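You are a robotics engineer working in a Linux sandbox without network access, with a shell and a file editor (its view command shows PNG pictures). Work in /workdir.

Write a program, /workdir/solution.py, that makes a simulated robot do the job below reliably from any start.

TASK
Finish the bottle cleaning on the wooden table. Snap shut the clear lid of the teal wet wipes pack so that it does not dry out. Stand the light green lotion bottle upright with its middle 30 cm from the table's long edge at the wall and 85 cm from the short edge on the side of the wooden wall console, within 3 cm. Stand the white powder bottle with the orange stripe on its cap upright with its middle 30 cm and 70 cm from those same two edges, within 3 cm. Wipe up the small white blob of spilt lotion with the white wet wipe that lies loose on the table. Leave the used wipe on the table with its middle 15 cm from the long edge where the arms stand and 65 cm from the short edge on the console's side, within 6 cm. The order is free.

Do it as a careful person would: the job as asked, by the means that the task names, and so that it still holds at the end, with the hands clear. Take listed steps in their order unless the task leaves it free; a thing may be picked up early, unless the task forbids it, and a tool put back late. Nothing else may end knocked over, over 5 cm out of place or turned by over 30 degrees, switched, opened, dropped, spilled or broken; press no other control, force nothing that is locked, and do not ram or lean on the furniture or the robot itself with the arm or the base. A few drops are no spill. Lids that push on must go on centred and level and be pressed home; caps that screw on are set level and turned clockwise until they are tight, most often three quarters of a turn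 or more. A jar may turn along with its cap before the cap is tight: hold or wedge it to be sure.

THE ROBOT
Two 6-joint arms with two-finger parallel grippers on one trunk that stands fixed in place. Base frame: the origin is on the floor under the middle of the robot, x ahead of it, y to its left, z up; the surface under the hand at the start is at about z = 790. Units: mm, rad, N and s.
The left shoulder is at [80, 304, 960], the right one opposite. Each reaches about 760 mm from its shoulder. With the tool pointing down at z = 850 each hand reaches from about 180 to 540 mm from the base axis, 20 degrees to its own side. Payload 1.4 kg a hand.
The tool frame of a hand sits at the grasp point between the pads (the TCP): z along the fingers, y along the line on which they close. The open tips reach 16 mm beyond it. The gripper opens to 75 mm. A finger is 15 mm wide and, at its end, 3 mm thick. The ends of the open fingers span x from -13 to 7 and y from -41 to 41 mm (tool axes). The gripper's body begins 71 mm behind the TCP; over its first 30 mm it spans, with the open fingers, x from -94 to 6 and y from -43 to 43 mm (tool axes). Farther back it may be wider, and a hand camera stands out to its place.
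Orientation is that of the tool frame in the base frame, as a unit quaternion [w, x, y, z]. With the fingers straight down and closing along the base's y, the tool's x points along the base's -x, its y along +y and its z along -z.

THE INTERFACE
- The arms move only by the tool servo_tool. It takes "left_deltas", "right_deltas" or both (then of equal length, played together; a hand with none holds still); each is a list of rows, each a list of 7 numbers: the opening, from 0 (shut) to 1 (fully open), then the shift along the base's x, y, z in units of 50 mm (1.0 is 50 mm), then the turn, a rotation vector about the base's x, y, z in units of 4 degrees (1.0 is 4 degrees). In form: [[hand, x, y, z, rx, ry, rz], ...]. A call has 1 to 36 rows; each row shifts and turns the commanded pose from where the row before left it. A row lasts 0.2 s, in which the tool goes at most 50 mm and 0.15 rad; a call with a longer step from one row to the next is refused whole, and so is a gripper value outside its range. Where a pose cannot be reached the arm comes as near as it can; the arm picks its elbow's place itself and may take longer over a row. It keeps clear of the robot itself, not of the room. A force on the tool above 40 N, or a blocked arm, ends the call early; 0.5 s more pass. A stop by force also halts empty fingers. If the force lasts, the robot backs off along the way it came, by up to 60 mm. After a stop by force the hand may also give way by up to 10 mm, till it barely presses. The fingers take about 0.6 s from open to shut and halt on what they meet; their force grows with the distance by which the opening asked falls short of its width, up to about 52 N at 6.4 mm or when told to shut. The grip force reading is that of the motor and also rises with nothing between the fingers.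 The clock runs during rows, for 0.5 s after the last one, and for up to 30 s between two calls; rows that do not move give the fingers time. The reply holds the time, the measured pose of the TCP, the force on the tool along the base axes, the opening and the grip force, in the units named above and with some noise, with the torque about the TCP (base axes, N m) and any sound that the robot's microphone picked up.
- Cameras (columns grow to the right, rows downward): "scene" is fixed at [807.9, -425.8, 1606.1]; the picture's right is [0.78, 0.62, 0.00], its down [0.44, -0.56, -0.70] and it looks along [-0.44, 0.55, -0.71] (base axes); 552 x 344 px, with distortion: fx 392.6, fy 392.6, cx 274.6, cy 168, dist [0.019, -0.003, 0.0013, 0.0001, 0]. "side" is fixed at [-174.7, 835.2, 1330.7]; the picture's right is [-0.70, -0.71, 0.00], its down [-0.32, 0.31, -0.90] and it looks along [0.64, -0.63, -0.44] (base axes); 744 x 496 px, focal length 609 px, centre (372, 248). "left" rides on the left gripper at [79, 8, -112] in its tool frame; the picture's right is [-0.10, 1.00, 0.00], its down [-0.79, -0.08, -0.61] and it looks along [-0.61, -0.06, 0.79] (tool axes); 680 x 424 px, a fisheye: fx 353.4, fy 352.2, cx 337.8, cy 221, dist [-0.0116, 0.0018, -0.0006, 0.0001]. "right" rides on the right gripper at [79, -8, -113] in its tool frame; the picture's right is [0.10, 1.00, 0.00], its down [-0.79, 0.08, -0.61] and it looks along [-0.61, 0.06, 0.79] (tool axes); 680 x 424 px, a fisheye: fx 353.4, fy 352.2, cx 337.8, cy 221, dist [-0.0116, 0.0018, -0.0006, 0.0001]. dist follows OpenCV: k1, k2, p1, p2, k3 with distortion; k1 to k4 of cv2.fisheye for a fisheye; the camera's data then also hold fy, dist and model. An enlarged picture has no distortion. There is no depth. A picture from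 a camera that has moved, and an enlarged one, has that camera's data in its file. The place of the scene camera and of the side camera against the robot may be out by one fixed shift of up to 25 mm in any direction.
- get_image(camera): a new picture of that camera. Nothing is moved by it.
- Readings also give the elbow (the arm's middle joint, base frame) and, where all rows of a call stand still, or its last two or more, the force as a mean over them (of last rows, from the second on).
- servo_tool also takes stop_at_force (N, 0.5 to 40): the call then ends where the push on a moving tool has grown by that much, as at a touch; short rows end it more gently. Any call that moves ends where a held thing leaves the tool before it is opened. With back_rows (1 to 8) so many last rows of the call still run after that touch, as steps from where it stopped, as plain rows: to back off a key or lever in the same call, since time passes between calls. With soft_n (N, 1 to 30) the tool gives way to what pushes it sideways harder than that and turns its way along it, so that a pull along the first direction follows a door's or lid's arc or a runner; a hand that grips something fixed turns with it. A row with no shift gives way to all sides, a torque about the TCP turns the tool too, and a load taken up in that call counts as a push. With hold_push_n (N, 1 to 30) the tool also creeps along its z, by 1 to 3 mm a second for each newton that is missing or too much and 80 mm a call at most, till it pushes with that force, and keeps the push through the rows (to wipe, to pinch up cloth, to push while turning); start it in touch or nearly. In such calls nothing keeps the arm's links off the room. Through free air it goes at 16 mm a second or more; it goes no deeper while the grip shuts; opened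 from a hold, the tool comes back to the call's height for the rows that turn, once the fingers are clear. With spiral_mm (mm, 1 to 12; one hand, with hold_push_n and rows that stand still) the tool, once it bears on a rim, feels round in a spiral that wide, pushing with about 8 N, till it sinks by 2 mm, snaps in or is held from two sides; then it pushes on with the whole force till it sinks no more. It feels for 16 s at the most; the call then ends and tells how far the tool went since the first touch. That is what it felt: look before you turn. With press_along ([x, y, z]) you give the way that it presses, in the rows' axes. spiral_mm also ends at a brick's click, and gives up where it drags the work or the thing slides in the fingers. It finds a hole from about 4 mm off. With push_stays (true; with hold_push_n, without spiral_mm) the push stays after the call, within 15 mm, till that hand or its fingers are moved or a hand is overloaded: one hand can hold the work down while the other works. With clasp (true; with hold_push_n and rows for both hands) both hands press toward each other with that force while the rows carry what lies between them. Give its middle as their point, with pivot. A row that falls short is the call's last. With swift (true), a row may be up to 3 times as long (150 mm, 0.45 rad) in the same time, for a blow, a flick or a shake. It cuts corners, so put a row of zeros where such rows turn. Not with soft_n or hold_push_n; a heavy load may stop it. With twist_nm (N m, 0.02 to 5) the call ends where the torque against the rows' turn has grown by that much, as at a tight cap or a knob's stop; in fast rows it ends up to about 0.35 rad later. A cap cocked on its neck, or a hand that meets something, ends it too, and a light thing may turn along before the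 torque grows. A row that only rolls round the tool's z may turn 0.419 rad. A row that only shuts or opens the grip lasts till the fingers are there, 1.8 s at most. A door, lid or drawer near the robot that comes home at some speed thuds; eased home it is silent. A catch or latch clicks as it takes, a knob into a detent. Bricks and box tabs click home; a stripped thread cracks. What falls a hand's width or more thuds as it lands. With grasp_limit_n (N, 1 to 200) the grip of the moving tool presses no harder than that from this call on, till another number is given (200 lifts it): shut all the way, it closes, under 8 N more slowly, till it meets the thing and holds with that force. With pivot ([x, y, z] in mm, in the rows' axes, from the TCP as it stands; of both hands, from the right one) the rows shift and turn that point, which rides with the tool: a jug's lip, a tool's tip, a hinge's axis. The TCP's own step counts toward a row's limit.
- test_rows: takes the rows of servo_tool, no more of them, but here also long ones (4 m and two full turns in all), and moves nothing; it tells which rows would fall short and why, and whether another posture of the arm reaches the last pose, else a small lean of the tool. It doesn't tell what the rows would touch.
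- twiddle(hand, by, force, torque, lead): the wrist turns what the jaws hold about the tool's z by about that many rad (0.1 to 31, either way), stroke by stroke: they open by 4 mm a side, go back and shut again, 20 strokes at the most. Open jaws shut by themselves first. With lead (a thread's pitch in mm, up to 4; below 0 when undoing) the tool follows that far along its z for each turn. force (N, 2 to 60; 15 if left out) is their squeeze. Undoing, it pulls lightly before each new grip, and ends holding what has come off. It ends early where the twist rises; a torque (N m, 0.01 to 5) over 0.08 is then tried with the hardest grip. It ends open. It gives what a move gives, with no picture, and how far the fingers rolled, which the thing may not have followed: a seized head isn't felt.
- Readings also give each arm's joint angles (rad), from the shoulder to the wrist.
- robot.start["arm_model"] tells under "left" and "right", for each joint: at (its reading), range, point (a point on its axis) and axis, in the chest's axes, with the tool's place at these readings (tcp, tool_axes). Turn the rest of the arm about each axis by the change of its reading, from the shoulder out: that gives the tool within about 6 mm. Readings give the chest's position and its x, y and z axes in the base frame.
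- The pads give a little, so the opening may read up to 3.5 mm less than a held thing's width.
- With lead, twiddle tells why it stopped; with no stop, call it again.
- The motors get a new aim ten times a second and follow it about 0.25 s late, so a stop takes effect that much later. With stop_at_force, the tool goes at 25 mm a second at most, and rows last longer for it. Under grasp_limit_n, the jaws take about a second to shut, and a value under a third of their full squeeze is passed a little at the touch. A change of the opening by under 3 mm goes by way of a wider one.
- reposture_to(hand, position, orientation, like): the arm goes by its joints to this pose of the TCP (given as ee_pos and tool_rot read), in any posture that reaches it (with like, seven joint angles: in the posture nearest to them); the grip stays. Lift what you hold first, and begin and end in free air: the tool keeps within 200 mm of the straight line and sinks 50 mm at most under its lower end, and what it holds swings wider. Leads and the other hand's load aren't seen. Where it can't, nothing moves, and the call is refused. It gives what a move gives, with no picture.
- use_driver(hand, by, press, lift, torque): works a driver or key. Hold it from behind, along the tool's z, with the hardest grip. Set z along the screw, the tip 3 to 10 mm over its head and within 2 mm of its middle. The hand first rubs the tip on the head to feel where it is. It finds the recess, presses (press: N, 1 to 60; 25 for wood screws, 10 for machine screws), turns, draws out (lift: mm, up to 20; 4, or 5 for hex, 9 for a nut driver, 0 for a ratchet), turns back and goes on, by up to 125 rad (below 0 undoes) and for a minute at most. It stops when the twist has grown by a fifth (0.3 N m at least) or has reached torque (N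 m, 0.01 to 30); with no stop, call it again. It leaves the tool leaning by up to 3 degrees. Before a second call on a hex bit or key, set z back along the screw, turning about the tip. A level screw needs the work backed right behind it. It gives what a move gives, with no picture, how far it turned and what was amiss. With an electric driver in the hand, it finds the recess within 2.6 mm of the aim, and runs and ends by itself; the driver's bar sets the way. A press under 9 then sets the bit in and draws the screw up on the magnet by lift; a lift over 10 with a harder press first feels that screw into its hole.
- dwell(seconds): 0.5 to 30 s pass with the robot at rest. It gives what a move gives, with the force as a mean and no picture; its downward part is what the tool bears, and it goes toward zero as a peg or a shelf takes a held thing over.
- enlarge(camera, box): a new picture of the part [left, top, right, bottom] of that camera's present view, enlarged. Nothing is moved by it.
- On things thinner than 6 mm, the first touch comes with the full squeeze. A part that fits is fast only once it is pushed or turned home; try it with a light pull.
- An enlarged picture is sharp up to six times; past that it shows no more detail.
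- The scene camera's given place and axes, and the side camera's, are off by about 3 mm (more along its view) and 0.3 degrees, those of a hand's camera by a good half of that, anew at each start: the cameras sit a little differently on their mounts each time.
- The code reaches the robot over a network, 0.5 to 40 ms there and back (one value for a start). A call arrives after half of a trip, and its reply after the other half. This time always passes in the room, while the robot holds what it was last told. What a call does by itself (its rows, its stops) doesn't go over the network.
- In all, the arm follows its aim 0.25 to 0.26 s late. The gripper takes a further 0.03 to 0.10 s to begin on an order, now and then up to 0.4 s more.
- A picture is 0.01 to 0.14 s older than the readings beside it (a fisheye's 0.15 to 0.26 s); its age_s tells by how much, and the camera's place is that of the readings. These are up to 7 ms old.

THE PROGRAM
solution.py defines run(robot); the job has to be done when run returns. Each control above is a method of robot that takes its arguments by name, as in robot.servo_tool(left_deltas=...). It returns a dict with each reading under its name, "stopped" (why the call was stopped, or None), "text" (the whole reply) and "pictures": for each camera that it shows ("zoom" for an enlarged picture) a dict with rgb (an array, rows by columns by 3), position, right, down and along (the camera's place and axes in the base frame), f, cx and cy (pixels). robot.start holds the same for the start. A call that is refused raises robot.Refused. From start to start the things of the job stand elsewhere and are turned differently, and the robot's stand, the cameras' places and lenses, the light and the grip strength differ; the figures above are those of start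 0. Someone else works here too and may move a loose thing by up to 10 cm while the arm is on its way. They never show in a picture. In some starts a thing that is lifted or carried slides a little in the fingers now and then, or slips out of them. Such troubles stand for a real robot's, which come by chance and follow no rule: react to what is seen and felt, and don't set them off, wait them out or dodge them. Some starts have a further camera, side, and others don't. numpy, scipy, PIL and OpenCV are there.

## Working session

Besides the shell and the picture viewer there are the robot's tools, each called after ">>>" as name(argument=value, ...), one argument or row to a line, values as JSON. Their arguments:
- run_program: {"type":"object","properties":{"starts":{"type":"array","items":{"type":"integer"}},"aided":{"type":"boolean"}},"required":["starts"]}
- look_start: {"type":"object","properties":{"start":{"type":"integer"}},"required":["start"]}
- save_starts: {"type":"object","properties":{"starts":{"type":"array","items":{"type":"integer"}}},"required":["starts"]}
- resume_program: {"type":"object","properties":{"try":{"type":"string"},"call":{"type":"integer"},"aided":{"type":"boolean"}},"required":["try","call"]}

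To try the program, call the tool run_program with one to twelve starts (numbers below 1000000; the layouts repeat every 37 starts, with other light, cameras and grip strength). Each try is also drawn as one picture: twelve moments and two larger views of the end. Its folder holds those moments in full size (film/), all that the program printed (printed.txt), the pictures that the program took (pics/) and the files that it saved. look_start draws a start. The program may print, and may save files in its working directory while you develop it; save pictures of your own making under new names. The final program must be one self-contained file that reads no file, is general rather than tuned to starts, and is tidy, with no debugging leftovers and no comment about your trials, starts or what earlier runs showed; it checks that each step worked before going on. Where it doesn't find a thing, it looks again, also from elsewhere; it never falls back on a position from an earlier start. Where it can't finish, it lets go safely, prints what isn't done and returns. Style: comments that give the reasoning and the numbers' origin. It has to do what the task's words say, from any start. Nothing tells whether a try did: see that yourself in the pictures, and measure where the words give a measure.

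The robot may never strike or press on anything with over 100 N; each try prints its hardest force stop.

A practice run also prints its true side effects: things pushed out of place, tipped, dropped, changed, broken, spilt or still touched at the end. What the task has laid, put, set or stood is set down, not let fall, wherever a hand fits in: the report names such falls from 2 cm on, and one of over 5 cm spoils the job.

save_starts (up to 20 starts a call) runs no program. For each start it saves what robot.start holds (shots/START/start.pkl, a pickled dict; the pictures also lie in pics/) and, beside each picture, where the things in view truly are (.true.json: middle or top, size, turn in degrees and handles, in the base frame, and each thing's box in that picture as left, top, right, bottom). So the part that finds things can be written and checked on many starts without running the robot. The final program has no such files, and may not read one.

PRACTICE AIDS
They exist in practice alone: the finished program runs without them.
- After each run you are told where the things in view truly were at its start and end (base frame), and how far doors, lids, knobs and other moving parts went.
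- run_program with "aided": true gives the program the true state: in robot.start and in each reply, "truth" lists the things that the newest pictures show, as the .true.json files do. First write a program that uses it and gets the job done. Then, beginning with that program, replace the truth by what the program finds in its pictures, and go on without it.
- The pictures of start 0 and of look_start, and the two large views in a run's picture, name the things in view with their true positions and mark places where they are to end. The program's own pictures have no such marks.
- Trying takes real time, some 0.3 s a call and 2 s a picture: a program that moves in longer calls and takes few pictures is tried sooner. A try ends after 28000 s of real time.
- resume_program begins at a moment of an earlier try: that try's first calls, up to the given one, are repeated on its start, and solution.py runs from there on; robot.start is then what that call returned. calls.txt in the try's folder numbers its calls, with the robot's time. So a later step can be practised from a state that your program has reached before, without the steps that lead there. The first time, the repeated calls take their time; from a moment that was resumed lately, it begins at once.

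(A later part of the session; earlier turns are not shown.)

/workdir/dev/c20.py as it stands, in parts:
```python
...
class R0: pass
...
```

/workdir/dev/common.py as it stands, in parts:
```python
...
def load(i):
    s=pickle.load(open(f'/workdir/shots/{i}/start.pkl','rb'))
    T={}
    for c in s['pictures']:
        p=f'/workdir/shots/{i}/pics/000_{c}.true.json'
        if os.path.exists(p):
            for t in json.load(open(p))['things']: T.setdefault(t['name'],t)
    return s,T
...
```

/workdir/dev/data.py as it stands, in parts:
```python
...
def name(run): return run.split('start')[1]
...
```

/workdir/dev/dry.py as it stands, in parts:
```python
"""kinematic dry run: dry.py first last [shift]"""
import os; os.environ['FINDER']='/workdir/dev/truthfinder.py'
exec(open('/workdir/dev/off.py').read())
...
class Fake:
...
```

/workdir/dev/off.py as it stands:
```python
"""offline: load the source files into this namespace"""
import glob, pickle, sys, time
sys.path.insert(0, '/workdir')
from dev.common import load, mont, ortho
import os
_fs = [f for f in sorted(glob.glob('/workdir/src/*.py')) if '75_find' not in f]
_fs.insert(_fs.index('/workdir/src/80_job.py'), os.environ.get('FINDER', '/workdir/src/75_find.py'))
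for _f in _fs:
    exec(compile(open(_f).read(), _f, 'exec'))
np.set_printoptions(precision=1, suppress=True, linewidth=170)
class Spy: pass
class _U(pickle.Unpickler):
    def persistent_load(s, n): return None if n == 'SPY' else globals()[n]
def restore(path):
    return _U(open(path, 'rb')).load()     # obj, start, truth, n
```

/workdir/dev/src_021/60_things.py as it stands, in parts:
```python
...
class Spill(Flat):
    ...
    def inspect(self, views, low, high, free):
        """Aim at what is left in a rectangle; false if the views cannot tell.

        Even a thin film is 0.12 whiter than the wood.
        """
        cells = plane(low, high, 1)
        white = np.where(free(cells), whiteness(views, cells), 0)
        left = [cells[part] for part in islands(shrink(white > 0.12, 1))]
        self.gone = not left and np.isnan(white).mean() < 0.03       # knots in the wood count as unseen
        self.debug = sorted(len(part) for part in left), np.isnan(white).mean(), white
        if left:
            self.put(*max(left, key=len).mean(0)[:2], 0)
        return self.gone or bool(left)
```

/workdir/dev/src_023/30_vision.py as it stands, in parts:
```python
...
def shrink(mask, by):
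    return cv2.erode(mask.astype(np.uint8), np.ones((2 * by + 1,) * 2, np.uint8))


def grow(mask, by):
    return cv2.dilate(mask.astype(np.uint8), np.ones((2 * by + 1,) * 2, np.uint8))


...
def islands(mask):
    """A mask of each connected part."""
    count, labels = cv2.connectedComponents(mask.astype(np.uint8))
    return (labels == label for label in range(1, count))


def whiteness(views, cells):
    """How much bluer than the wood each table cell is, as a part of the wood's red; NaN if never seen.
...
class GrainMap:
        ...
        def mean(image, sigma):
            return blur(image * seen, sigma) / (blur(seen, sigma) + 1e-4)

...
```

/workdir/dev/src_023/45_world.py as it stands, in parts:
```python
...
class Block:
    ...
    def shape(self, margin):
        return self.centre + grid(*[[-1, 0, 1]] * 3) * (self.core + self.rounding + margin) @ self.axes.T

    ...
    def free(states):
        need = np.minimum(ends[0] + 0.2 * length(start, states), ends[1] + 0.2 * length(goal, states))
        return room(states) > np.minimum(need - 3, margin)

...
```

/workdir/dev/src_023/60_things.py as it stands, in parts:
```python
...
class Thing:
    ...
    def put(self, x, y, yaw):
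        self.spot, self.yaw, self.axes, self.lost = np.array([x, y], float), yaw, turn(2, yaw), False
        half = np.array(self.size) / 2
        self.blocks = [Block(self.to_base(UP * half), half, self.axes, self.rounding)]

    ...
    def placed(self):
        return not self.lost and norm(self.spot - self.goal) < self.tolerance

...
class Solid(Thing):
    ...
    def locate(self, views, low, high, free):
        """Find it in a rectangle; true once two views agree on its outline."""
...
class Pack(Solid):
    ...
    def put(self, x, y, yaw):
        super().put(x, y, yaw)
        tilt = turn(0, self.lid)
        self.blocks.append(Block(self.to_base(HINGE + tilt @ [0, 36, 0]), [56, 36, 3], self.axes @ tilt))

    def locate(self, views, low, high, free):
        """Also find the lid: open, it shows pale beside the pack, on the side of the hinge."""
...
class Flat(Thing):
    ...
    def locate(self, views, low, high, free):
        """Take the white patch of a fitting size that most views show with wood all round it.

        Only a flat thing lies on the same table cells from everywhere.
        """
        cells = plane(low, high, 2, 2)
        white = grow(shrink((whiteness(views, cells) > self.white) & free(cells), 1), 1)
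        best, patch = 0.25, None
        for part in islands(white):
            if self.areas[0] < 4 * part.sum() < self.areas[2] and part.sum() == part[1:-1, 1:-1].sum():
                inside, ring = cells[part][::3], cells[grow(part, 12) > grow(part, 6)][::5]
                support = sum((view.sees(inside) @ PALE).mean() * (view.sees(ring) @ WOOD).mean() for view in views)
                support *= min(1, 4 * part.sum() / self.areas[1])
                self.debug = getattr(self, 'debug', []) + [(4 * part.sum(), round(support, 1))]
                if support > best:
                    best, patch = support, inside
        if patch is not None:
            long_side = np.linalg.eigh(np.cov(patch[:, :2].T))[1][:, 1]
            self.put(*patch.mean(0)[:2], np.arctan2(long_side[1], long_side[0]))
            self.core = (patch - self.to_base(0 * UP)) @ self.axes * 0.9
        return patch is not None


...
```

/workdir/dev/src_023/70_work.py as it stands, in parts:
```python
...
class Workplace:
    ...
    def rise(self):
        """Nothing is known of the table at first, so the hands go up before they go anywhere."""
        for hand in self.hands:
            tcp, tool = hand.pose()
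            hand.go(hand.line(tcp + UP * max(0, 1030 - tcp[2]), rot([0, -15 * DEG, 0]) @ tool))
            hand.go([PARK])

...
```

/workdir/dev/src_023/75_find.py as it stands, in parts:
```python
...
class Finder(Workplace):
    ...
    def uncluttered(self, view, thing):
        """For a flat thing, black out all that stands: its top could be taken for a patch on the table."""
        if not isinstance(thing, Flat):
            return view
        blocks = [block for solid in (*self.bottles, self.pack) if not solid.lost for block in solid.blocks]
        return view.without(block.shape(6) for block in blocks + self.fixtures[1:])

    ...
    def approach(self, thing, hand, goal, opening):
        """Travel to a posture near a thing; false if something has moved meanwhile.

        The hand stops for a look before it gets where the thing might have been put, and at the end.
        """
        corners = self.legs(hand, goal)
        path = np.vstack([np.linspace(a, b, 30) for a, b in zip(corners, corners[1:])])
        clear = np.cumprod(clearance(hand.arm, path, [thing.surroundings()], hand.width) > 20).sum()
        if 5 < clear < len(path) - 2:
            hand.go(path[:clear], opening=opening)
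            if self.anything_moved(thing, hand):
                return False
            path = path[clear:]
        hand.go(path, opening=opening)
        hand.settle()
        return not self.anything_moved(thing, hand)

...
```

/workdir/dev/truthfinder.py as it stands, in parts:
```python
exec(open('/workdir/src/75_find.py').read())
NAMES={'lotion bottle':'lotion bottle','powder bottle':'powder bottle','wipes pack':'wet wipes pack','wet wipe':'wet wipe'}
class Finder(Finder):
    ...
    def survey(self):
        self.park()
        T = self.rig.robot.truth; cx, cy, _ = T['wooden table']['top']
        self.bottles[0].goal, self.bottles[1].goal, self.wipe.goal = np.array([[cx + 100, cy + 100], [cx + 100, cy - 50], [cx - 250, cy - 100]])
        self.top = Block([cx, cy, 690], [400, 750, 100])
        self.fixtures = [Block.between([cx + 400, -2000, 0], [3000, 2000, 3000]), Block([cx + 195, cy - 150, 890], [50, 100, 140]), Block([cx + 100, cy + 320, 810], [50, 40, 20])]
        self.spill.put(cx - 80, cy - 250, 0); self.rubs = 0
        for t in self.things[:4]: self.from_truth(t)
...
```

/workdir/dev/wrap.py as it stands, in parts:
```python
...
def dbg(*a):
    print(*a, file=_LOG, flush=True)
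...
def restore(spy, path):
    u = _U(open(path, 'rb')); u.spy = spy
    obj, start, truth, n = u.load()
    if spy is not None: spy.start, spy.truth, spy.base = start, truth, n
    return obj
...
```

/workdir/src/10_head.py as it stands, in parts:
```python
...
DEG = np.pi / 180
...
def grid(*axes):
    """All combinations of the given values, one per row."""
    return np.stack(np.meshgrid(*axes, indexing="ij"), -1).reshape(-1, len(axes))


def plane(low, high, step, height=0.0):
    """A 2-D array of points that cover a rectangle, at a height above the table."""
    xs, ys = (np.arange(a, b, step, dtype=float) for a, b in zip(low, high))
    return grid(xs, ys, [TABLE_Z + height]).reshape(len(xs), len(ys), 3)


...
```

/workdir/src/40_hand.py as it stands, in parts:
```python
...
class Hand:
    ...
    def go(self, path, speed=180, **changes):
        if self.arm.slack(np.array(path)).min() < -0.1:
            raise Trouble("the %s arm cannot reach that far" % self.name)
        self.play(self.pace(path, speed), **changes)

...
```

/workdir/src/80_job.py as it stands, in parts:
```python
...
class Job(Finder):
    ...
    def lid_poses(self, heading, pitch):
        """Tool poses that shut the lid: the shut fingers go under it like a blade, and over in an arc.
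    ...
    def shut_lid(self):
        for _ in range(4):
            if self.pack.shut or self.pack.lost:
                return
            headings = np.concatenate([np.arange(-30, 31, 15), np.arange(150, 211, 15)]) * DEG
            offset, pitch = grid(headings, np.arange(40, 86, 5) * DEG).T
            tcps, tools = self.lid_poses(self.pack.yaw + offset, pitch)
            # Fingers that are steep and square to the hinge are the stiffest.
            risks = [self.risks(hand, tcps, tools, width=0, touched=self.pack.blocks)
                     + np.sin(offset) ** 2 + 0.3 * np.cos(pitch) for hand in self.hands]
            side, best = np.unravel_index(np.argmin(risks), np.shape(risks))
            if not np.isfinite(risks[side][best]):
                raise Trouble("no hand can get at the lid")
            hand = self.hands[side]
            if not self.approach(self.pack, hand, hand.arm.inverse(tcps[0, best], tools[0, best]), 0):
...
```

```bash
cd /workdir
for d in runs/024_*; do echo == $d; grep -E 'FAKE|MOVED|!!|found|holds|stopped|reach|Trace' $d/dev.txt | cut -c1-125; done
```

```text
== runs/024_start1024
FAKE wipes pack [ 18.6 -16.7]
[72 120s] found wipes pack [ 492.1 -360.5] -8 true [497.0, -358.0, 812.0] yaw -7.0 tilt 0 goal None lid 165 clicks 0
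[72 120s] MOVED wipes pack [ 492.1 -360.5] -8 true [497.0, -358.0, 812.0] yaw -7.0 tilt 0
[89 142s] found wipes pack [ 492.4 -360.6] -7 true [497.0, -358.0, 812.0] yaw -7.0 tilt 0 goal None lid 0 clicks 1
FAKE powder bottle [-88.5  46.7]
[98 166s] found powder bottle [616.5 134.4] 88 true [617.0, 138.0, 863.0] yaw -90.0 tilt 0 goal [746.5 145.4] 
[98 166s] MOVED lotion bottle [436.9 277.5] 87 true [437.0, 278.0, 877.0] yaw -90.0 tilt 0
FAKE lotion bottle [ 97.2 -23.5]
[133 231s] found powder bottle [745.7 147.3] 173 true [745.0, 150.0, 863.0] yaw -4.0 tilt 0 goal [746.5 145.4] 
[138 239s] found lotion bottle [436.5 277.9] 87 true [437.0, 278.0, 877.0] yaw -90.0 tilt 0 goal [747.  295.4] 
[138 239s] MOVED lotion bottle [436.5 277.9] 87 true [437.0, 278.0, 877.0] yaw -90.0 tilt 0
[163 289s] found lotion bottle [753.5 294.5] 172 true [752.0, 298.0, 877.0] yaw -5.0 tilt 0 goal [747.  295.4] 
FAKE wet wipe [  5.  -24.5]
[173 301s] found wet wipe [ 374.9 -111.6] -167 true [374.0, -116.0, 794.0] yaw None tilt None goal [400.3  96.6] 
[173 301s] MOVED wet wipe [ 374.9 -111.6] -167 true [374.0, -116.0, 794.0] yaw None tilt None
[191 326s] holds True right 2.5 [401.0, 97.0, 854.0]
[197 340s] found wet wipe [401.4  93.8] -135 true [402.0, 92.0, 797.0] yaw None tilt None goal [400.3  96.6] 
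== runs/024_start1138
FAKE wipes pack [-81.7  57.7]
[71 122s] found wipes pack [ 440.8 -407.3] -7 true [447.0, -408.0, 812.0] yaw -7.0 tilt 0 goal None lid 165 clicks 0
[71 122s] MOVED wipes pack [ 440.8 -407.3] -7 true [447.0, -408.0, 812.0] yaw -7.0 tilt 0
[92 152s] found wipes pack [ 441.  -408.1] -7 true [447.0, -408.0, 812.0] yaw -7.0 tilt 0 goal None lid 0 clicks 1
FAKE lotion bottle [69.3 28.6]
[98 172s] found lotion bottle [331.    8.3] 92 true [338.0, 8.0, 877.0] yaw -90.0 tilt 0 goal [691. 253.] 
[98 172s] MOVED lotion bottle [331.    8.3] 92 true [338.0, 8.0, 877.0] yaw -90.0 tilt 0
[125 218s]    > left hand out of reach, approached as far as the arm can: row 1 (row 1: the arm can't take that pose from thi
FAKE powder bottle [63.3 77.4]
[129 222s] found lotion bottle [694.6 252.6] -12 true [700.0, 250.0, 877.0] yaw -7.0 tilt 0 goal [691. 253.] 
[135 237s] found powder bottle [554.5  42.6] 89 true [560.0, 43.0, 863.0] yaw -90.0 tilt 0 goal [691. 103.] 
[135 237s] MOVED powder bottle [554.5  42.6] 89 true [560.0, 43.0, 863.0] yaw -90.0 tilt 0
[164 285s] found powder bottle [691.7 104.4] -16 true [697.0, 102.0, 863.0] yaw -17.0 tilt 0 goal [691. 103.] 
FAKE wet wipe [ -0.3 -25. ]
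[171 295s] found wet wipe [ 322.6 -158.2] -170 true [324.0, -166.0, 794.0] yaw None tilt None goal [345.  53.] 
[171 295s] MOVED wet wipe [ 322.6 -158.2] -170 true [324.0, -166.0, 794.0] yaw None tilt None
[187 319s] holds True right 2.3 [352.0, 53.0, 849.0]
[193 338s] found wet wipe [341.8  56.5] 48 true [351.0, 51.0, 796.0] yaw None tilt None goal [345.  53.] 
== runs/024_start1176
FAKE wipes pack [-44.4  60.4]
[68 117s] found wipes pack [ 450.5 -408.3] -7 true [447.0, -408.0, 812.0] yaw -7.0 tilt 0 goal None lid 165 clicks 0
[68 117s] MOVED wipes pack [ 450.5 -408.3] -7 true [447.0, -408.0, 812.0] yaw -7.0 tilt 0
[86 140s] found wipes pack [ 449.9 -408.2] -7 true [447.0, -408.0, 812.0] yaw -7.0 tilt 0 goal None lid 0 clicks 1
FAKE lotion bottle [   1.7 -100. ]
[95 160s] found lotion bottle [312.3 165.5] 89 true [310.0, 165.0, 877.0] yaw -90.0 tilt 0 goal [699.6 250.2] 
[95 160s] MOVED powder bottle [397.1 162.1] 88 true [395.0, 161.0, 863.0] yaw -90.0 tilt 0
FAKE powder bottle [25.   0.4]
[117 210s] found lotion bottle [703.1 250.5] 163 true [699.0, 249.0, 877.0] yaw -14.0 tilt 0 goal [699.6 250.2] 
[123 226s] found powder bottle [397.8 162.9] 91 true [395.0, 161.0, 863.0] yaw -90.0 tilt 0 goal [699.8 100.2] 
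[123 226s] MOVED powder bottle [397.8 162.9] 91 true [395.0, 161.0, 863.0] yaw -90.0 tilt 0
[152 282s] found powder bottle [703.8  98.4] 153 true [700.0, 98.0, 863.0] yaw -24.0 tilt 0 goal [699.8 100.2] 
FAKE wet wipe [-24.1  -6.8]
[175 317s] holds True right 2.0 [360.0, 37.0, 833.0]
[181 326s] found wet wipe [372.8  31.3] 80 true [369.0, 31.0, 797.0] yaw None tilt None goal [353.9  49.6] 
== runs/024_start1214
FAKE wipes pack [94.5 32.7]
[75 125s] found wipes pack [ 441.6 -361. ] -7 true [447.0, -358.0, 812.0] yaw -7.0 tilt 0 goal None lid 135 clicks 0
[75 125s] MOVED wipes pack [ 441.6 -361. ] -7 true [447.0, -358.0, 812.0] yaw -7.0 tilt 0
[90 148s] found wipes pack [ 443.7 -361.8] -7 true [447.0, -358.0, 812.0] yaw -7.0 tilt 0 goal None lid 0 clicks 1
FAKE lotion bottle [ 17.4 -98.5]
[100 184s] found lotion bottle [278.   73.6] 90 true [280.0, 75.0, 877.0] yaw -90.0 tilt 0 goal [695.5 295.8] 
[100 184s] MOVED lotion bottle [278.   73.6] 90 true [280.0, 75.0, 877.0] yaw -90.0 tilt 0
FAKE powder bottle [ 38.4 -64.4]
[131 244s] found lotion bottle [699.5 292.4] 179 true [700.0, 296.0, 877.0] yaw 0.0 tilt 0 goal [695.5 295.8] 
[144 272s] found powder bottle [401.1 165.7] 93 true [403.0, 168.0, 863.0] yaw -89.0 tilt 0 goal [695.3 145.8] 
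[144 272s] MOVED powder bottle [401.1 165.7] 93 true [403.0, 168.0, 863.0] yaw -89.0 tilt 0
[175 328s] found powder bottle [693.4 144.5] -9 true [694.0, 149.0, 863.0] yaw -10.0 tilt 0 goal [695.3 145.8] 
FAKE wet wipe [94.4 32.9]
[182 338s] found wet wipe [ 321.6 -117.2] -156 true [324.0, -116.0, 794.0] yaw None tilt None goal [349.2  96.4] 
[182 338s] MOVED wet wipe [ 321.6 -117.2] -156 true [324.0, -116.0, 794.0] yaw None tilt None
[198 363s] holds True right 1.9 [352.0, 99.0, 848.0]
[204 376s] found wet wipe [348.4  89.7] -162 true [354.0, 94.0, 797.0] yaw None tilt None goal [349.2  96.4] 
== runs/024_start1328
FAKE wipes pack [-82.6 -56.3]
[68 114s] found wipes pack [ 438.1 -362. ] -8 true [447.0, -358.0, 812.0] yaw -7.0 tilt 0 goal None lid 165 clicks 0
[68 114s] MOVED wipes pack [ 438.1 -362. ] -8 true [447.0, -358.0, 812.0] yaw -7.0 tilt 0
[81 133s] found wipes pack [ 437.9 -363.2] -8 true [447.0, -358.0, 812.0] yaw -7.0 tilt 0 goal None lid 0 clicks 1
FAKE lotion bottle [-76.1  64.9]
[90 152s] found lotion bottle [355.9 102.3] 89 true [363.0, 106.0, 877.0] yaw -90.0 tilt 0 goal [693.  296.6] 
[90 152s] MOVED powder bottle [444.9 150.3] 90 true [451.0, 153.0, 863.0] yaw -90.0 tilt 0
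[113 196s] found powder bottle [693.2 146.7] -10 true [699.0, 150.0, 863.0] yaw -13.0 tilt 0 goal [692.5 146.6] 
[139 240s] found lotion bottle [694.3 295.3] 171 true [698.0, 297.0, 877.0] yaw -10.0 tilt 0 goal [693.  296.6] 
FAKE wet wipe [100.   -2.7]
[145 248s] found wet wipe [ 320.5 -112.3] -171 true [324.0, -116.0, 794.0] yaw None tilt None goal [344.3  97.8] 
[145 248s] MOVED wet wipe [ 320.5 -112.3] -171 true [324.0, -116.0, 794.0] yaw None tilt None
[159 270s] holds True right 2.6 [351.0, 102.0, 855.0]
[165 283s] found wet wipe [350.9  95.9] 51 true [355.0, 93.0, 797.0] yaw None tilt None goal [344.3  97.8] 
== runs/024_start872
FAKE wipes pack [  9.9 -74.3]
[72 120s] found wipes pack [ 484.5 -259.9] -8 true [497.0, -258.0, 812.0] yaw -7.0 tilt 0 goal None lid 165 clicks 0
[72 120s] MOVED wipes pack [ 484.5 -259.9] -8 true [497.0, -258.0, 812.0] yaw -7.0 tilt 0
[88 141s] found wipes pack [ 484.8 -260.3] -8 true [497.0, -258.0, 812.0] yaw -7.0 tilt 0 goal None lid 0 clicks 1
FAKE lotion bottle [11.7 22.1]
[94 157s] found lotion bottle [316.  486.8] 89 true [322.0, 485.0, 877.0] yaw -90.0 tilt 0 goal [736.7 399.7] 
[94 157s] MOVED lotion bottle [316.  486.8] 89 true [322.0, 485.0, 877.0] yaw -90.0 tilt 0
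[125 224s] found powder bottle [741.7 250.7] -2 true [748.0, 252.0, 863.0] yaw 176.0 tilt 0 goal [736.4 249.7] 
[161 289s] found lotion bottle [738.4 400.1] 175 true [743.0, 400.0, 877.0] yaw 180.0 tilt 0 goal [736.7 399.7] 
FAKE wet wipe [ -2.1 -24.9]
[181 322s] holds True left 2.0 [400.0, 201.0, 847.0]
[187 330s] found wet wipe [400.2 211.9] 156 true [406.0, 214.0, 796.0] yaw None tilt None goal [394.4 200.3] 
== runs/024_start910
FAKE wipes pack [-4.  99.9]
[72 122s] found wipes pack [ 490.7 -356.9] -6 true [497.0, -358.0, 812.0] yaw -7.0 tilt 0 goal None lid 150 clicks 0
[72 122s] MOVED wipes pack [ 490.7 -356.9] -6 true [497.0, -358.0, 812.0] yaw -7.0 tilt 0
[94 151s] found wipes pack [ 493.6 -358.6] -7 true [497.0, -358.0, 812.0] yaw -7.0 tilt 0 goal None lid 0 clicks 1
FAKE lotion bottle [ 21.2 -13.3]
[100 173s] found lotion bottle [329.5 177.4] 92 true [335.0, 177.0, 877.0] yaw -90.0 tilt 0 goal [743. 301.] 
[100 173s] MOVED lotion bottle [329.5 177.4] 92 true [335.0, 177.0, 877.0] yaw -90.0 tilt 0
[132 228s] found powder bottle [743.3 152.2] -17 true [746.0, 151.0, 863.0] yaw -17.0 tilt 0 goal [743. 151.] 
[159 272s]    > left hand out of reach, approached as far as the arm can: row 1 (row 1: the arm can't take that pose from thi
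[168 290s] found lotion bottle [749.9 300.2] 166 true [753.0, 299.0, 877.0] yaw -13.0 tilt 0 goal [743. 301.] 
FAKE wet wipe [37.1 92.9]
[176 301s] found wet wipe [ 390.7 -109.5] 65 true [374.0, -116.0, 794.0] yaw None tilt None goal [397. 101.] 
[176 301s] MOVED wet wipe [ 390.7 -109.5] 65 true [374.0, -116.0, 794.0] yaw None tilt None
[195 331s] holds True right 1.8 [397.0, 97.0, 843.0]
[201 343s] found wet wipe [391.8 101.8] 52 true [395.0, 94.0, 796.0] yaw None tilt None goal [397. 101.] 
== runs/024_start948
FAKE wipes pack [ 89.5 -44.6]
[77 126s] found wipes pack [ 452.2 -406.7] -7 true [447.0, -408.0, 812.0] yaw -7.0 tilt 0 goal None lid 135 clicks 0
[77 126s] MOVED wipes pack [ 452.2 -406.7] -7 true [447.0, -408.0, 812.0] yaw -7.0 tilt 0
[100 157s] found wipes pack [ 452.1 -409.4] -7 true [447.0, -408.0, 812.0] yaw -7.0 tilt 0 goal None lid 0 clicks 1
FAKE lotion bottle [-1.5 50. ]
[133 213s] found powder bottle [701.1  99.6] -23 true [696.0, 98.0, 863.0] yaw -21.0 tilt 0 goal [701.7 101.4] 
[142 243s] found lotion bottle [295.2 171.9] 82 true [294.0, 173.0, 877.0] yaw -90.0 tilt 0 goal [701.1 251.4] 
[142 243s] MOVED lotion bottle [295.2 171.9] 82 true [294.0, 173.0, 877.0] yaw -90.0 tilt 0
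[179 312s] found lotion bottle [703.1 251.4] -8 true [698.0, 250.0, 877.0] yaw -7.0 tilt 0 goal [701.1 251.4] 
FAKE wet wipe [66.3 35.1]
[186 322s] found wet wipe [ 335.3 -153.1] -178 true [324.0, -166.0, 794.0] yaw None tilt None goal [355.8  50.2] 
[186 322s] MOVED wet wipe [ 335.3 -153.1] -178 true [324.0, -166.0, 794.0] yaw None tilt None
[203 353s] holds True right 2.4 [349.0, 45.0, 852.0]
[209 361s] found wet wipe [353.   48.2] -136 true [347.0, 46.0, 797.0] yaw None tilt None goal [355.8  50.2] 
```

```bash
cd /workdir; sed -n 8,40p runs/024_start1214/dev.txt | cut -c1-130; sed -n 8,40p runs/024_start948/dev.txt | cut -c1-130; cat dev/c20.py; cat dev/data.py
```

```text
FAKE wipes pack [94.5 32.7]
[75 125s] found wipes pack [ 441.6 -361. ] -7 true [447.0, -358.0, 812.0] yaw -7.0 tilt 0 goal None lid 135 clicks 0
[75 125s] MOVED wipes pack [ 441.6 -361. ] -7 true [447.0, -358.0, 812.0] yaw -7.0 tilt 0
[81 131s] still wipes pack [ 441.6 -361. ] -7 true [447.0, -358.0, 812.0] yaw -7.0 tilt 0
[85 143s]    > heard: click
[90 148s] found wipes pack [ 443.7 -361.8] -7 true [447.0, -358.0, 812.0] yaw -7.0 tilt 0 goal None lid 0 clicks 1
FAKE lotion bottle [ 17.4 -98.5]
[100 184s] found lotion bottle [278.   73.6] 90 true [280.0, 75.0, 877.0] yaw -90.0 tilt 0 goal [695.5 295.8] 
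[100 184s] MOVED lotion bottle [278.   73.6] 90 true [280.0, 75.0, 877.0] yaw -90.0 tilt 0
[105 200s] still lotion bottle [278.   73.6] 90 true [280.0, 75.0, 877.0] yaw -90.0 tilt 0
[110 205s] still lotion bottle [278.   73.6] 90 true [280.0, 75.0, 877.0] yaw -90.0 tilt 0
[116 216s] gripped left lotion bottle pitch 30 in hand [20.5  0.4 26. ] skew -0 tilt 1 foot 0.0 w 36.8
[124 234s] carried left lotion bottle pitch 30 in hand [18.1  2.1 29.3] skew 0 tilt 2 foot 20.0 w 36.8
FAKE powder bottle [ 38.4 -64.4]
[131 244s] found lotion bottle [699.5 292.4] 179 true [700.0, 296.0, 877.0] yaw 0.0 tilt 0 goal [695.5 295.8] 
[144 272s] found powder bottle [401.1 165.7] 93 true [403.0, 168.0, 863.0] yaw -89.0 tilt 0 goal [695.3 145.8] 
[144 272s] MOVED powder bottle [401.1 165.7] 93 true [403.0, 168.0, 863.0] yaw -89.0 tilt 0
[149 286s] still powder bottle [401.1 165.7] 93 true [403.0, 168.0, 863.0] yaw -89.0 tilt 0
[156 295s] still powder bottle [401.1 165.7] 93 true [403.0, 168.0, 863.0] yaw -89.0 tilt 0
[160 304s] gripped left powder bottle pitch 35 in hand [28.5  2.9 22.1] skew -6 tilt 0 foot 0.0 w 39.4
[168 317s] carried left powder bottle pitch 35 in hand [27.2  4.6 27.7] skew -7 tilt 0 foot 27.0 w 39.4
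[175 328s] found powder bottle [693.4 144.5] -9 true [694.0, 149.0, 863.0] yaw -10.0 tilt 0 goal [695.3 145.8] 
FAKE wet wipe [94.4 32.9]
[182 338s] found wet wipe [ 321.6 -117.2] -156 true [324.0, -116.0, 794.0] yaw None tilt None goal [349.2  96.4] 
[182 338s] MOVED wet wipe [ 321.6 -117.2] -156 true [324.0, -116.0, 794.0] yaw None tilt None
[188 344s] still wet wipe [ 321.6 -117.2] -156 true [324.0, -116.0, 794.0] yaw None tilt None
[198 363s] holds True right 1.9 [352.0, 99.0, 848.0]
[204 376s] found wet wipe [348.4  89.7] -162 true [354.0, 94.0, 797.0] yaw None tilt None goal [349.2  96.4] 
FAKE wipes pack [ 89.5 -44.6]
[77 126s] found wipes pack [ 452.2 -406.7] -7 true [447.0, -408.0, 812.0] yaw -7.0 tilt 0 goal None lid 135 clicks 0
[77 126s] MOVED wipes pack [ 452.2 -406.7] -7 true [447.0, -408.0, 812.0] yaw -7.0 tilt 0
[85 134s] still wipes pack [ 452.2 -406.7] -7 true [447.0, -408.0, 812.0] yaw -7.0 tilt 0
[92 148s]    > heard: click
[100 157s] found wipes pack [ 452.1 -409.4] -7 true [447.0, -408.0, 812.0] yaw -7.0 tilt 0 goal None lid 0 clicks 1
FAKE lotion bottle [-1.5 50. ]
[106 176s] still powder bottle [479.   91.1] 87 true [475.0, 91.0, 863.0] yaw -90.0 tilt 0
[111 180s] still powder bottle [479.   91.1] 87 true [475.0, 91.0, 863.0] yaw -90.0 tilt 0
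[118 190s] gripped left powder bottle pitch 30 in hand [29.9 -4.4 19.2] skew -7 tilt 0 foot 0.0 w 39.5
[126 202s] carried left powder bottle pitch 30 in hand [32.1 -3.8 16.5] skew -3 tilt 0 foot 20.0 w 38.8
[133 213s] found powder bottle [701.1  99.6] -23 true [696.0, 98.0, 863.0] yaw -21.0 tilt 0 goal [701.7 101.4] 
[142 243s] found lotion bottle [295.2 171.9] 82 true [294.0, 173.0, 877.0] yaw -90.0 tilt 0 goal [701.1 251.4] 
[142 243s] MOVED lotion bottle [295.2 171.9] 82 true [294.0, 173.0, 877.0] yaw -90.0 tilt 0
[147 261s] still lotion bottle [295.2 171.9] 82 true [294.0, 173.0, 877.0] yaw -90.0 tilt 0
[153 264s] still lotion bottle [295.2 171.9] 82 true [294.0, 173.0, 877.0] yaw -90.0 tilt 0
[159 274s] gripped left lotion bottle pitch 25 in hand [18.1 -5.6 15.8] skew -1 tilt 0 foot 0.0 w 37.5
[168 289s] carried left lotion bottle pitch 25 in hand [27.8 -1.8 14. ] skew -3 tilt 1 foot 13.0 w 37.3
[179 312s] found lotion bottle [703.1 251.4] -8 true [698.0, 250.0, 877.0] yaw -7.0 tilt 0 goal [701.1 251.4] 
FAKE wet wipe [66.3 35.1]
[186 322s] found wet wipe [ 335.3 -153.1] -178 true [324.0, -166.0, 794.0] yaw None tilt None goal [355.8  50.2] 
[186 322s] MOVED wet wipe [ 335.3 -153.1] -178 true [324.0, -166.0, 794.0] yaw None tilt None
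[192 327s] still wet wipe [ 335.3 -153.1] -178 true [324.0, -166.0, 794.0] yaw None tilt None
[203 353s] holds True right 2.4 [349.0, 45.0, 852.0]
[209 361s] found wet wipe [353.   48.2] -136 true [347.0, 46.0, 797.0] yaw None tilt None goal [355.8  50.2] 
"""offline re-test of stored shots with the present code"""
exec(open('/workdir/dev/data.py').read())
NAMES={'lotion bottle':'lotion bottle','powder bottle':'powder bottle','wipes pack':'wet wipes pack','wet wipe':'wet wipe'}
class R0: pass
class H: pass
def fake_hand(job,view,width,load):
    best=None
    for hand in job.hands:
        p=job.rig.robot.start['pictures'][hand.name]; v0=View(p); t0,R0_=hand.arm.nominal(hand.q)[:2]
        tool=view.axes@v0.axes.T@R0_; tcp=view.place-tool@((v0.place-t0)@R0_)
        if abs(v0.focal[0]-view.focal[0])<1e-6 and norm(v0.centre-view.centre)<1e-6:
            q=hand.arm.inverse(tcp,tool); s=hand.arm.slack(q)
            if best is None or s>best[0]: h=H(); h.arm,h.width,h.load=hand.arm,width,load; best=(s,h,q)
    return best[1:]
def clean(job,views,width,load=()):
    hv=[v for v in views if v.model=='fisheye']; h0,q0=fake_hand(job,hv[0],width,load)
    return [without_arm(v,*fake_hand(job,v,width,load)) if v.model=='fisheye' else (without_arm(v,h0,q0) if len(views)<15 else v) for v in views]
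def setup(run,k=0):
    shots=restore(run+'/shots.pkl')[0]; r=R0(); r.start=pickle.load(open(run+'/log.pkl','rb'))[0]; job=Job(r)
    V=clean(job,shots[k][2],75); job.look_round=lambda:[V]; job.survey(); return job,shots
ALL=[r for r in sorted(glob.glob('/workdir/runs/02[12]*')) if os.path.exists(r+'/shots.pkl')]
if __name__=='__main__':
  for run in ALL[int(sys.argv[1])::2]:
    job,shots=setup(run); T0=shots[0][3]; off=job.bottles[0].spot-T0['lotion bottle']['centre'][:2]
    print('==',name(run),'lost',[t.name for t in job.things if t.lost],'off',off,'lid %.0f'%(job.pack.lid/DEG),'wipe',job.wipe.debug[-3:] and max(job.wipe.debug,key=lambda d:d[1]),flush=True)
    by={t.name:t for t in job.things}; seen=0; out=[]
    for tag,pose,views,T in shots[1:]:
        kind,_,nm=tag.partition(' ')
        if kind=='survey': continue
        th=by[nm]
        for b in job.bottles:
            t=T[b.name]; b.put(*(t['centre'][:2]+off),t['yaw']*DEG)
        if kind=='shifted' and seen<14:
            seen+=1; th.put(*pose); V=clean(job,views,{'wipes pack':0,'wet wipe':50}.get(nm,75))
            if th is job.wipe and norm(pose[:2]-T0['wet wipe']['centre'][:2])>30: continue
            r=th.shifted(V); oth=[round((V[-1].sees(o.to_base(o.core))@WOOD).mean(),2) for o in (*job.bottles,job.pack)]
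            out.append('%s %s %s %s'%(nm[:3],'SHIFT' if r else '-','' if th is job.wipe else '%.0f %.2f'%th.debug[:2],'' if max(oth)<.1 else 'others %s'%oth))
        if kind=='inspect' and len(job.spill.trail)<7 and not job.spill.gone:
            V=[job.uncluttered(v,th) for v in clean(job,views,2.7,WIPE_BALLS)]; job.wipe.lost=True
            th.inspect(V,job.free(th)); out.append('spill%d %s h%.2f'%(len(V),th.debug[0],th.debug[1]))
        if kind=='locate' and th is job.wipe and len(views)<4:
            V=[job.uncluttered(v,th) for v in clean(job,views,52)]; th.debug=[]
            ok=th.locate(V,pose[:2]-200,pose[:2]+200,job.free(th)); out.append('wipe%d %s %s %s'%(len(V),ok,th.spot-off-T['wet wipe']['centre'][:2],[(int(a),float(b)) for a,b in th.debug]))
    print('   ',' | '.join(out[:34]),flush=True)
exec(open('/workdir/dev/off.py').read())
RUNS=sorted(glob.glob('/workdir/runs/017_*')+glob.glob('/workdir/runs/018_*'),key=lambda r:int(r.split('start')[1]))
def data(run):
    views,_,T,_=restore(run+'/survey.pkl'); return views,T
def name(run): return run.split('start')[1]
def bright(rgb,k=1.3): return cv2.convertScaleAbs(np.ascontiguousarray(rgb[...,::-1]),alpha=k)
def crop(view,th,pose=None,size=300,lab=''):
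    pose=np.array([*th.spot,th.yaw]) if pose is None else pose
    rim,out=th.outline(view,pose); px=view.project(rim); c=(px.max(0)+px.min(0))/2; r=max((px.max(0)-px.min(0)).max()*.6,20); k=size/2/r
    if not view.shows(c,-r*.3) or r>500: return None
    im=cv2.warpAffine(bright(view.rgb),np.array([[k,0,size/2-k*c[0]],[0,k,size/2-k*c[1]]]),(size,size))
    for p,q in zip((px-c)*k+size/2,(view.project(rim+3*out)-c)*k+size/2):
        cv2.line(im,tuple(np.int32(p)),tuple(np.int32(q)),(255,0,0),1); cv2.circle(im,tuple(np.int32(p)),1,(0,0,255),-1)
    cv2.putText(im,lab,(3,14),0,.5,(0,255,255),1); return im
```

```bash
cd /workdir; cat > dev/c21.py <<'E'
import os; os.environ['FINDER']='/workdir/dev/truthfinder.py'
src=open('/workdir/dev/dry.py').read().split("if __name__")[0]
exec(src)
f=Fake(0,0); job=Job(f); job.rise(); job.survey()
for t in job.things:
    if t is not job.pack: t.blocks=[]
job.fixtures=job.fixtures[:1]
def scan(headings,pitches,yaw=-7):
    offset,pitch=grid(headings*DEG,pitches*DEG).T
    print('      '+' '.join('%8d'%x for x in range(350,601,50)))
    for y in range(-560,0,70):
        row=[]
        for x in range(350,601,50):
            job.pack.put(x,y,yaw*DEG)
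            tcps,tools=job.lid_poses(job.pack.yaw+offset,pitch)
            risks=[job.risks(h,tcps,tools,width=0,touched=job.pack.blocks)+np.sin(offset)**2+.3*np.cos(pitch) for h in job.hands]
            s,b=np.unravel_index(np.argmin(risks),np.shape(risks))
            row.append('   -----' if not np.isfinite(risks[s][b]) else '%s%3d/%2d%s'%('LR'[s],round(offset[b]/DEG),round(pitch[b]/DEG),'!' if risks[s][b]>6 else ' '))
        print('%5d '%y+' '.join(row))
scan(np.r_[-30:31:15,150:211:15],np.arange(40,86,5))
scan(np.r_[-45:46:15,135:226:15],np.arange(25,86,5))
E
time python3 dev/c21.py; python3 - <<'E'
import sys; sys.path.insert(0,'/workdir')
from dev.common import load
from collections import Counter
print(Counter(tuple(load(i)[1]['wet wipes pack']['centre'][:2]) for i in range(37)))
E
```

```text
           350      400      450      500      550      600
 -560 R-30/45  R-30/40  R-30/40     -----    -----    -----
 -490 R-15/50  R-15/50  R-15/50  R-30/45  R-30/40     -----
 -420 R-15/55  R  0/55  R  0/55  R  0/55  R-15/50  R-15/45 
 -350 R-15/65  R  0/60  R  0/60  R  0/60  R  0/55  R  0/50 
 -280 R  0/75  R  0/70  R  0/70  R  0/70  R  0/65  R  0/60 
 -210 R  0/80  R  0/80  R  0/75  R  0/75  R  0/70  R  0/60 
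 -140 R  0/85  R  0/85  R  0/80  R  0/75  R  0/65  R  0/55 
  -70 R  0/85  R  0/85  R  0/80  R  0/70  R  0/60  R  0/50 
           350      400      450      500      550      600
 -560 R-30/45  R-30/40  R-45/30  R-45/25  R-45/25     -----
 -490 R-15/50  R-15/50  R-15/50  R-30/45  R-30/40  R-45/25 
 -420 R-15/55  R  0/55  R  0/55  R  0/55  R-15/50  R-15/45 
 -350 R-15/65  R  0/60  R  0/60  R  0/60  R  0/55  R  0/50 
 -280 R  0/75  R  0/70  R  0/70  R  0/70  R  0/65  R  0/60 
 -210 R  0/80  R  0/80  R  0/75  R  0/75  R  0/70  R  0/60 
 -140 R  0/85  R  0/85  R  0/80  R  0/75  R  0/65  R  0/55 
  -70 R  0/85  R  0/85  R  0/80  R  0/70  R  0/60  R  0/50 
Counter({(447.0, -408.0): 14, (497.0, -358.0): 6, (447.0, -358.0): 5, (497.0, -258.0): 4, (447.0, -308.0): 3, (497.0, -408.0): 2, (447.0, -108.0): 1, (447.0, -208.0): 1, (497.0, -458.0): 1})
real	0m6.367s
user	0m6.049s
sys	0m0.415s
```

```bash
cd /workdir; python3 - <<'E'
p='src/60_things.py'; s=open(p).read()
s=s.replace('''        white = grow(shrink((whiteness(views, cells) > self.white) & free(cells), 1), 1)
        best, patch = 0.25, None
        for part in islands(white):
''','''        white = np.where(free(cells), whiteness(views, cells), 0)
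        best, patch = 0.25, None
        for part in islands(grow(shrink(white > self.white, 1), 1)):
''')
s=s.replace('''                self.debug = getattr(self, 'debug', []) + [(4 * part.sum(), round(support, 1))]
''','''                hidden = np.isnan(white[grow(part, 5) > grow(part, 2)]).mean()
                self.debug = getattr(self, 'debug', []) + [(4 * part.sum(), round(support, 1), round(hidden, 2))]
''')
open(p,'w').write(s)
E
cat > dev/c22.py <<'E'
exec(open('/workdir/dev/c20.py').read().split("ALL=")[0])
ALL=sorted(glob.glob('/workdir/runs/02[34]*'))
for run in ALL[int(sys.argv[1])::2]:
    shots=restore(run+'/shots.pkl')[0]; r=R0(); r.start=pickle.load(open(run+'/log.pkl','rb'))[0]; job=Job(r)
    job.look_round=lambda:[shots[0][2]]; job.survey(); T0=shots[0][3]; off=job.bottles[0].spot-T0['lotion bottle']['centre'][:2]
    f=lambda d:[(int(a),float(b),float(c)) for a,b,c in d if b>.15]
    out=['survey %s %s'%(f(job.wipe.debug),f(job.spill.debug))]
    for tag,pose,views,T in shots[1:]:
        if tag!='locate wet wipe': continue
        for b in job.bottles:
            t=T[b.name]; b.put(*(t['centre'][:2]+off),t['yaw']*DEG)
        th=job.wipe; th.debug=[]; ok=th.locate(views,pose[:2]-200,pose[:2]+200,job.free(th))
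        out.append('wipe%d %s %s %s'%(len(views),ok,th.spot-off-T['wet wipe']['centre'][:2],f(th.debug)))
    print(name(run),' | '.join(out),flush=True)
E
(python3 dev/c22.py 0 > dev/o0.txt 2>&1 &); python3 dev/c22.py 1 > dev/o1.txt 2>&1; sleep 8; cat dev/o0.txt dev/o1.txt
```

```text
374 survey [(9476, 7.4, 0.0)] [(292, 8.5, 0.0)] | wipe2 True [0.4 1. ] [(5640, 1.7, 0.0)]
452 survey [(9568, 7.1, 0.0), (1128, 1.5, 0.0)] [(292, 9.5, 0.0), (268, 2.5, 0.0)] | wipe2 True [1.4 2.9] [(4912, 1.5, 0.11)]
529 survey [(9440, 8.2, 0.0), (2700, 0.2, 0.0)] [(264, 10.8, 0.0)] | wipe2 True [ 2.1 -1.7] [(4824, 1.5, 0.0)]
605 survey [(9692, 7.7, 0.0), (1456, 1.4, 0.0)] [(316, 9.7, 0.0), (424, 2.0, 0.0)] | wipe2 True [-3.1 -1.9] [(5504, 1.7, 0.0)]
683 survey [(9672, 7.0, 0.0), (712, 1.4, 0.0)] [(268, 7.9, 0.0)] | wipe2 True [-0.8 -0. ] [(4636, 1.8, 0.0)]
759 survey [(9420, 7.8, 0.0), (896, 1.5, 0.0)] [(296, 8.8, 0.0)] | wipe2 True [1.7 3.5] [(6576, 1.7, 0.0)]
1024 survey [(9392, 7.7, 0.0), (920, 0.3, 0.32)] [(284, 8.2, 0.0)] | wipe2 True [1.  5.3] [(10240, 1.6, 0.0)] | wipe2 True [-0.6  2.2] [(6680, 1.5, 0.06)]
1176 survey [(9892, 6.0, 0.0), (1440, 0.4, 0.24), (844, 1.4, 0.0)] [(292, 9.9, 0.0), (92, 2.7, 0.0)] | wipe2 True [ 1.6 -0.7] [(6128, 1.8, 0.0)]
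1328 survey [(9436, 6.5, 0.0)] [(316, 6.5, 0.0)] | wipe2 True [2.8 6.5] [(9772, 1.1, 0.0)] | wipe2 True [2.1 5.3] [(4952, 1.7, 0.0)]
910 survey [(9604, 7.5, 0.0)] [(280, 10.2, 0.0)] | wipe2 True [21.4  4.6] [(7348, 1.3, 0.28)] | wipe2 True [1.5 6. ] [(5888, 1.5, 0.0)]
413 survey [(9404, 8.0, 0.0), (2296, 1.0, 0.07)] [(288, 10.8, 0.0)] | wipe2 True [3.6 3.3] [(5460, 1.4, 0.17)]
491 survey [(9416, 6.1, 0.0), (1648, 0.4, 0.36)] [(288, 8.6, 0.0), (320, 0.4, 0.95)] | wipe2 True [-5.8  0.6] [(4292, 1.7, 0.0)]
567 survey [(9684, 6.9, 0.0), (1120, 2.0, 0.0)] [(284, 10.4, 0.0), (232, 3.3, 0.0)] | wipe2 True [2.8 1.5] [(4976, 1.8, 0.0)]
644 survey [(9672, 6.7, 0.0), (1532, 0.5, 0.18), (924, 1.9, 0.0)] [(324, 9.0, 0.0), (208, 4.0, 0.0)] | wipe2 True [-1.9 -2.2] [(4516, 1.7, 0.0)]
721 survey [(9324, 7.3, 0.0), (796, 0.4, 0.04)] [(280, 9.9, 0.0)] | wipe2 True [1.8 0.8] [(4852, 1.8, 0.0)]
797 survey [(9668, 6.3, 0.0), (3304, 1.0, 0.04), (772, 1.5, 0.0)] [(304, 7.5, 0.0)] | wipe2 True [1.3 4.4] [(4912, 1.8, 0.0)]
1138 survey [(9432, 5.1, 0.0), (3368, 1.0, 0.19), (1404, 2.5, 0.0)] [(312, 8.4, 0.0), (416, 3.7, 0.0)] | wipe2 True [5.7 6.6] [(9720, 1.6, 0.0)] | wipe2 True [-2.  4.] [(6792, 1.7, 0.0)]
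1214 survey [(9564, 4.8, 0.0), (1572, 0.4, 0.32)] [(296, 7.8, 0.0)] | wipe2 True [0.4 1.6] [(11440, 0.9, 0.04)] | wipe2 True [-2.6 -2.6] [(5924, 1.6, 0.0)]
872 survey [(9580, 7.2, 0.0)] [(296, 11.2, 0.0)] | wipe2 True [ 0.8 -3.9] [(5976, 1.7, 0.0)]
948 survey [(9556, 7.1, 0.0), (824, 1.5, 0.0)] [(308, 7.5, 0.0), (84, 2.5, 0.0)] | wipe2 True [ 7.3 11.6] [(8172, 0.8, 0.29)] | wipe2 True [2.1 1.1] [(6144, 1.6, 0.01)]
```

```bash
cd /workdir; cat > dev/c23.py <<'E'
exec(open('/workdir/dev/c20.py').read().split("ALL=")[0])
ims=[]
for n in ('1138','644','567','452'):
    run=glob.glob('/workdir/runs/02[34]_start'+n)[0]
    shots=restore(run+'/shots.pkl')[0]; r=R0(); r.start=pickle.load(open(run+'/log.pkl','rb'))[0]; job=Job(r)
    V=shots[0][2]; job.look_round=lambda:[V]; job.survey(); job.fixtures=job.fixtures[:1]
    V=[job.uncluttered(v,job.spill) for v in V]
    cells=plane(*job.area,2,2); w=whiteness(V,cells); fr=job.free(job.spill)(cells)
    im=cv2.merge([np.uint8(np.clip(np.nan_to_num(w,nan=-.2)+.2,0,1.2)*210)]*3); im[w>.7,0]=0; im[~fr,2]//=2; ims.append(im[::-1,::-1])
cv2.imwrite('dev/m0.png',np.vstack([np.hstack([cv2.resize(i,(750,400)) for i in ims[k:k+2]]) for k in (0,2)]))
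E
python3 dev/c23.py
```

```text
(no output)
```

View /workdir/dev/m0.png

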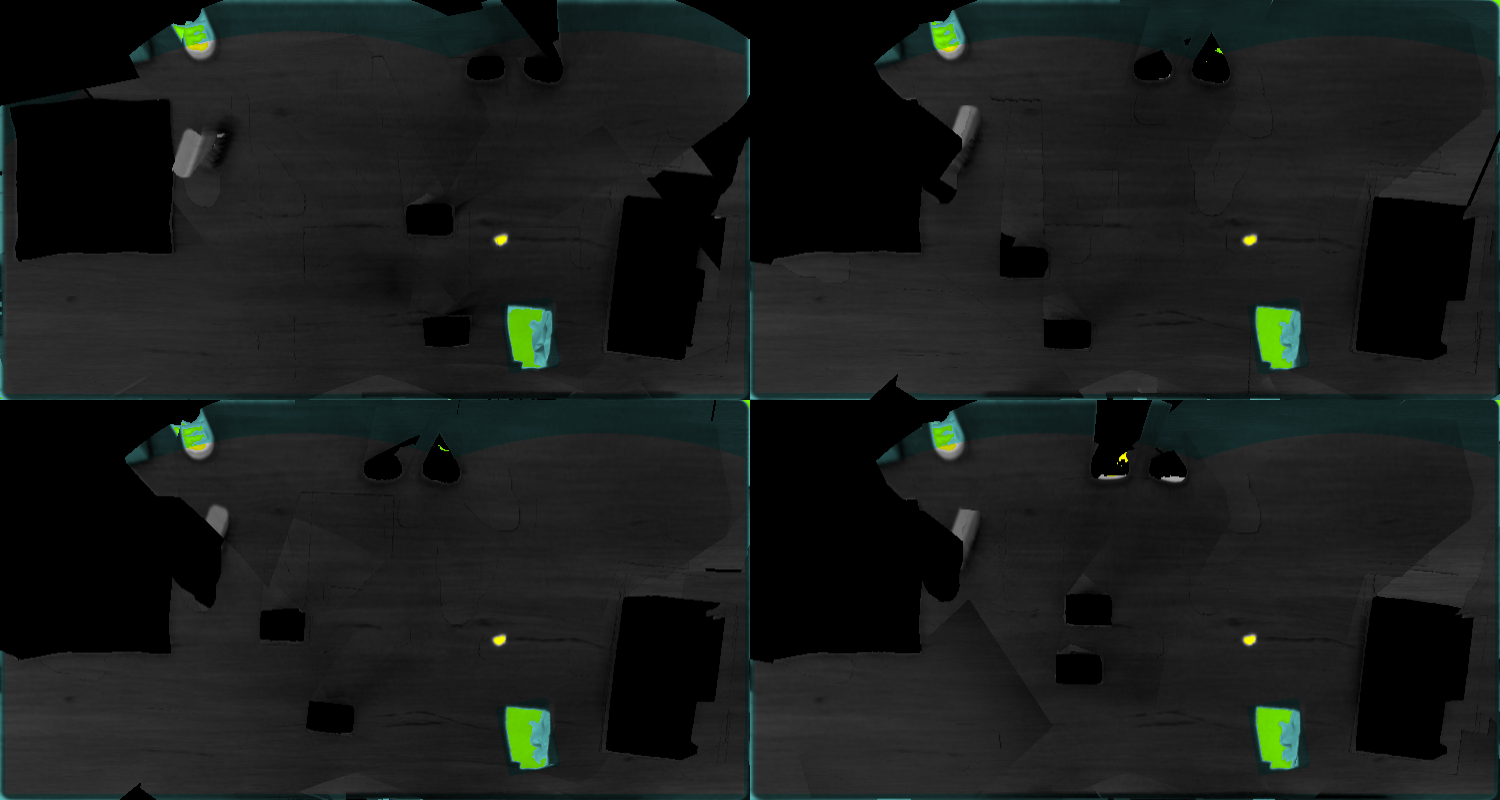

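```bash
cd /workdir; python3 - <<'E'
def sub(p,*pairs):
    s=open(p).read()
    for a,b in pairs:
        assert s.count(a)==1,(p,a,s.count(a))
        s=s.replace(a,b)
    open(p,'w').write(s)
sub('src/60_things.py',
('''                hidden = np.isnan(white[grow(part, 5) > grow(part, 2)]).mean()
''','''                hidden = np.isnan(white[grow(part, 5) > grow(part, 2)]).mean()     # it may go on there
'''),
('if support > best:','if support > best and hidden < 0.2:'))
sub('src/75_find.py',
('''        if 5 < clear < len(path) - 2:
            hand.go(path[:clear], opening=opening)
''','''        if clear < len(path) - 2:
            hand.go(path[:clear + 1], opening=opening)
'''),
("            path = path[clear:]\n","            path = path[clear + 1:]\n"))
sub('src/80_job.py',
('''            headings = np.concatenate([np.arange(-30, 31, 15), np.arange(150, 211, 15)]) * DEG
            offset, pitch = grid(headings, np.arange(40, 86, 5) * DEG).T
''','''            headings = np.concatenate([np.arange(-45, 46, 15), np.arange(135, 226, 15)]) * DEG
            offset, pitch = grid(headings, np.arange(25, 86, 5) * DEG).T
'''))
E
cat > dev/exp12.py <<'E'


_exp10 = experiment
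def experiment(robot):
    """only the lid, forced to the most skewed and flattest attitudes"""
    k = int(abs(robot.start['pictures']['scene']['position'][0]) * 10) % 2
    old = Job.risks
    def risks(job, hand, tcps, tools, *a, **kw):
        r = old(job, hand, tcps, tools, *a, **kw)
        if kw.get('width') == 0:
            offset, pitch = grid(np.r_[-45:46:15, 135:226:15], np.arange(25, 86, 5)).T
            r = r + 50 * (offset != -45) + 1.0 * np.abs(pitch - (25, 30)[k])
            dbg('choice', hand.name, offset[r.argmin()], pitch[r.argmin()], r.min())
        return r
    Job.risks = risks
    Job.stand_bottles = Job.wipe_up = lambda job: None
    Job.left_to_do = lambda job: []
    _exp10(robot)
E
./build.sh dev/exp10.py dev/exp12.py; python3 -c "
for l in (27,6,34,35,36): print(l+37*(l+12),end=' ')"
```

```text
1771 solution.py
1470 672 1736 1774 1812 
```

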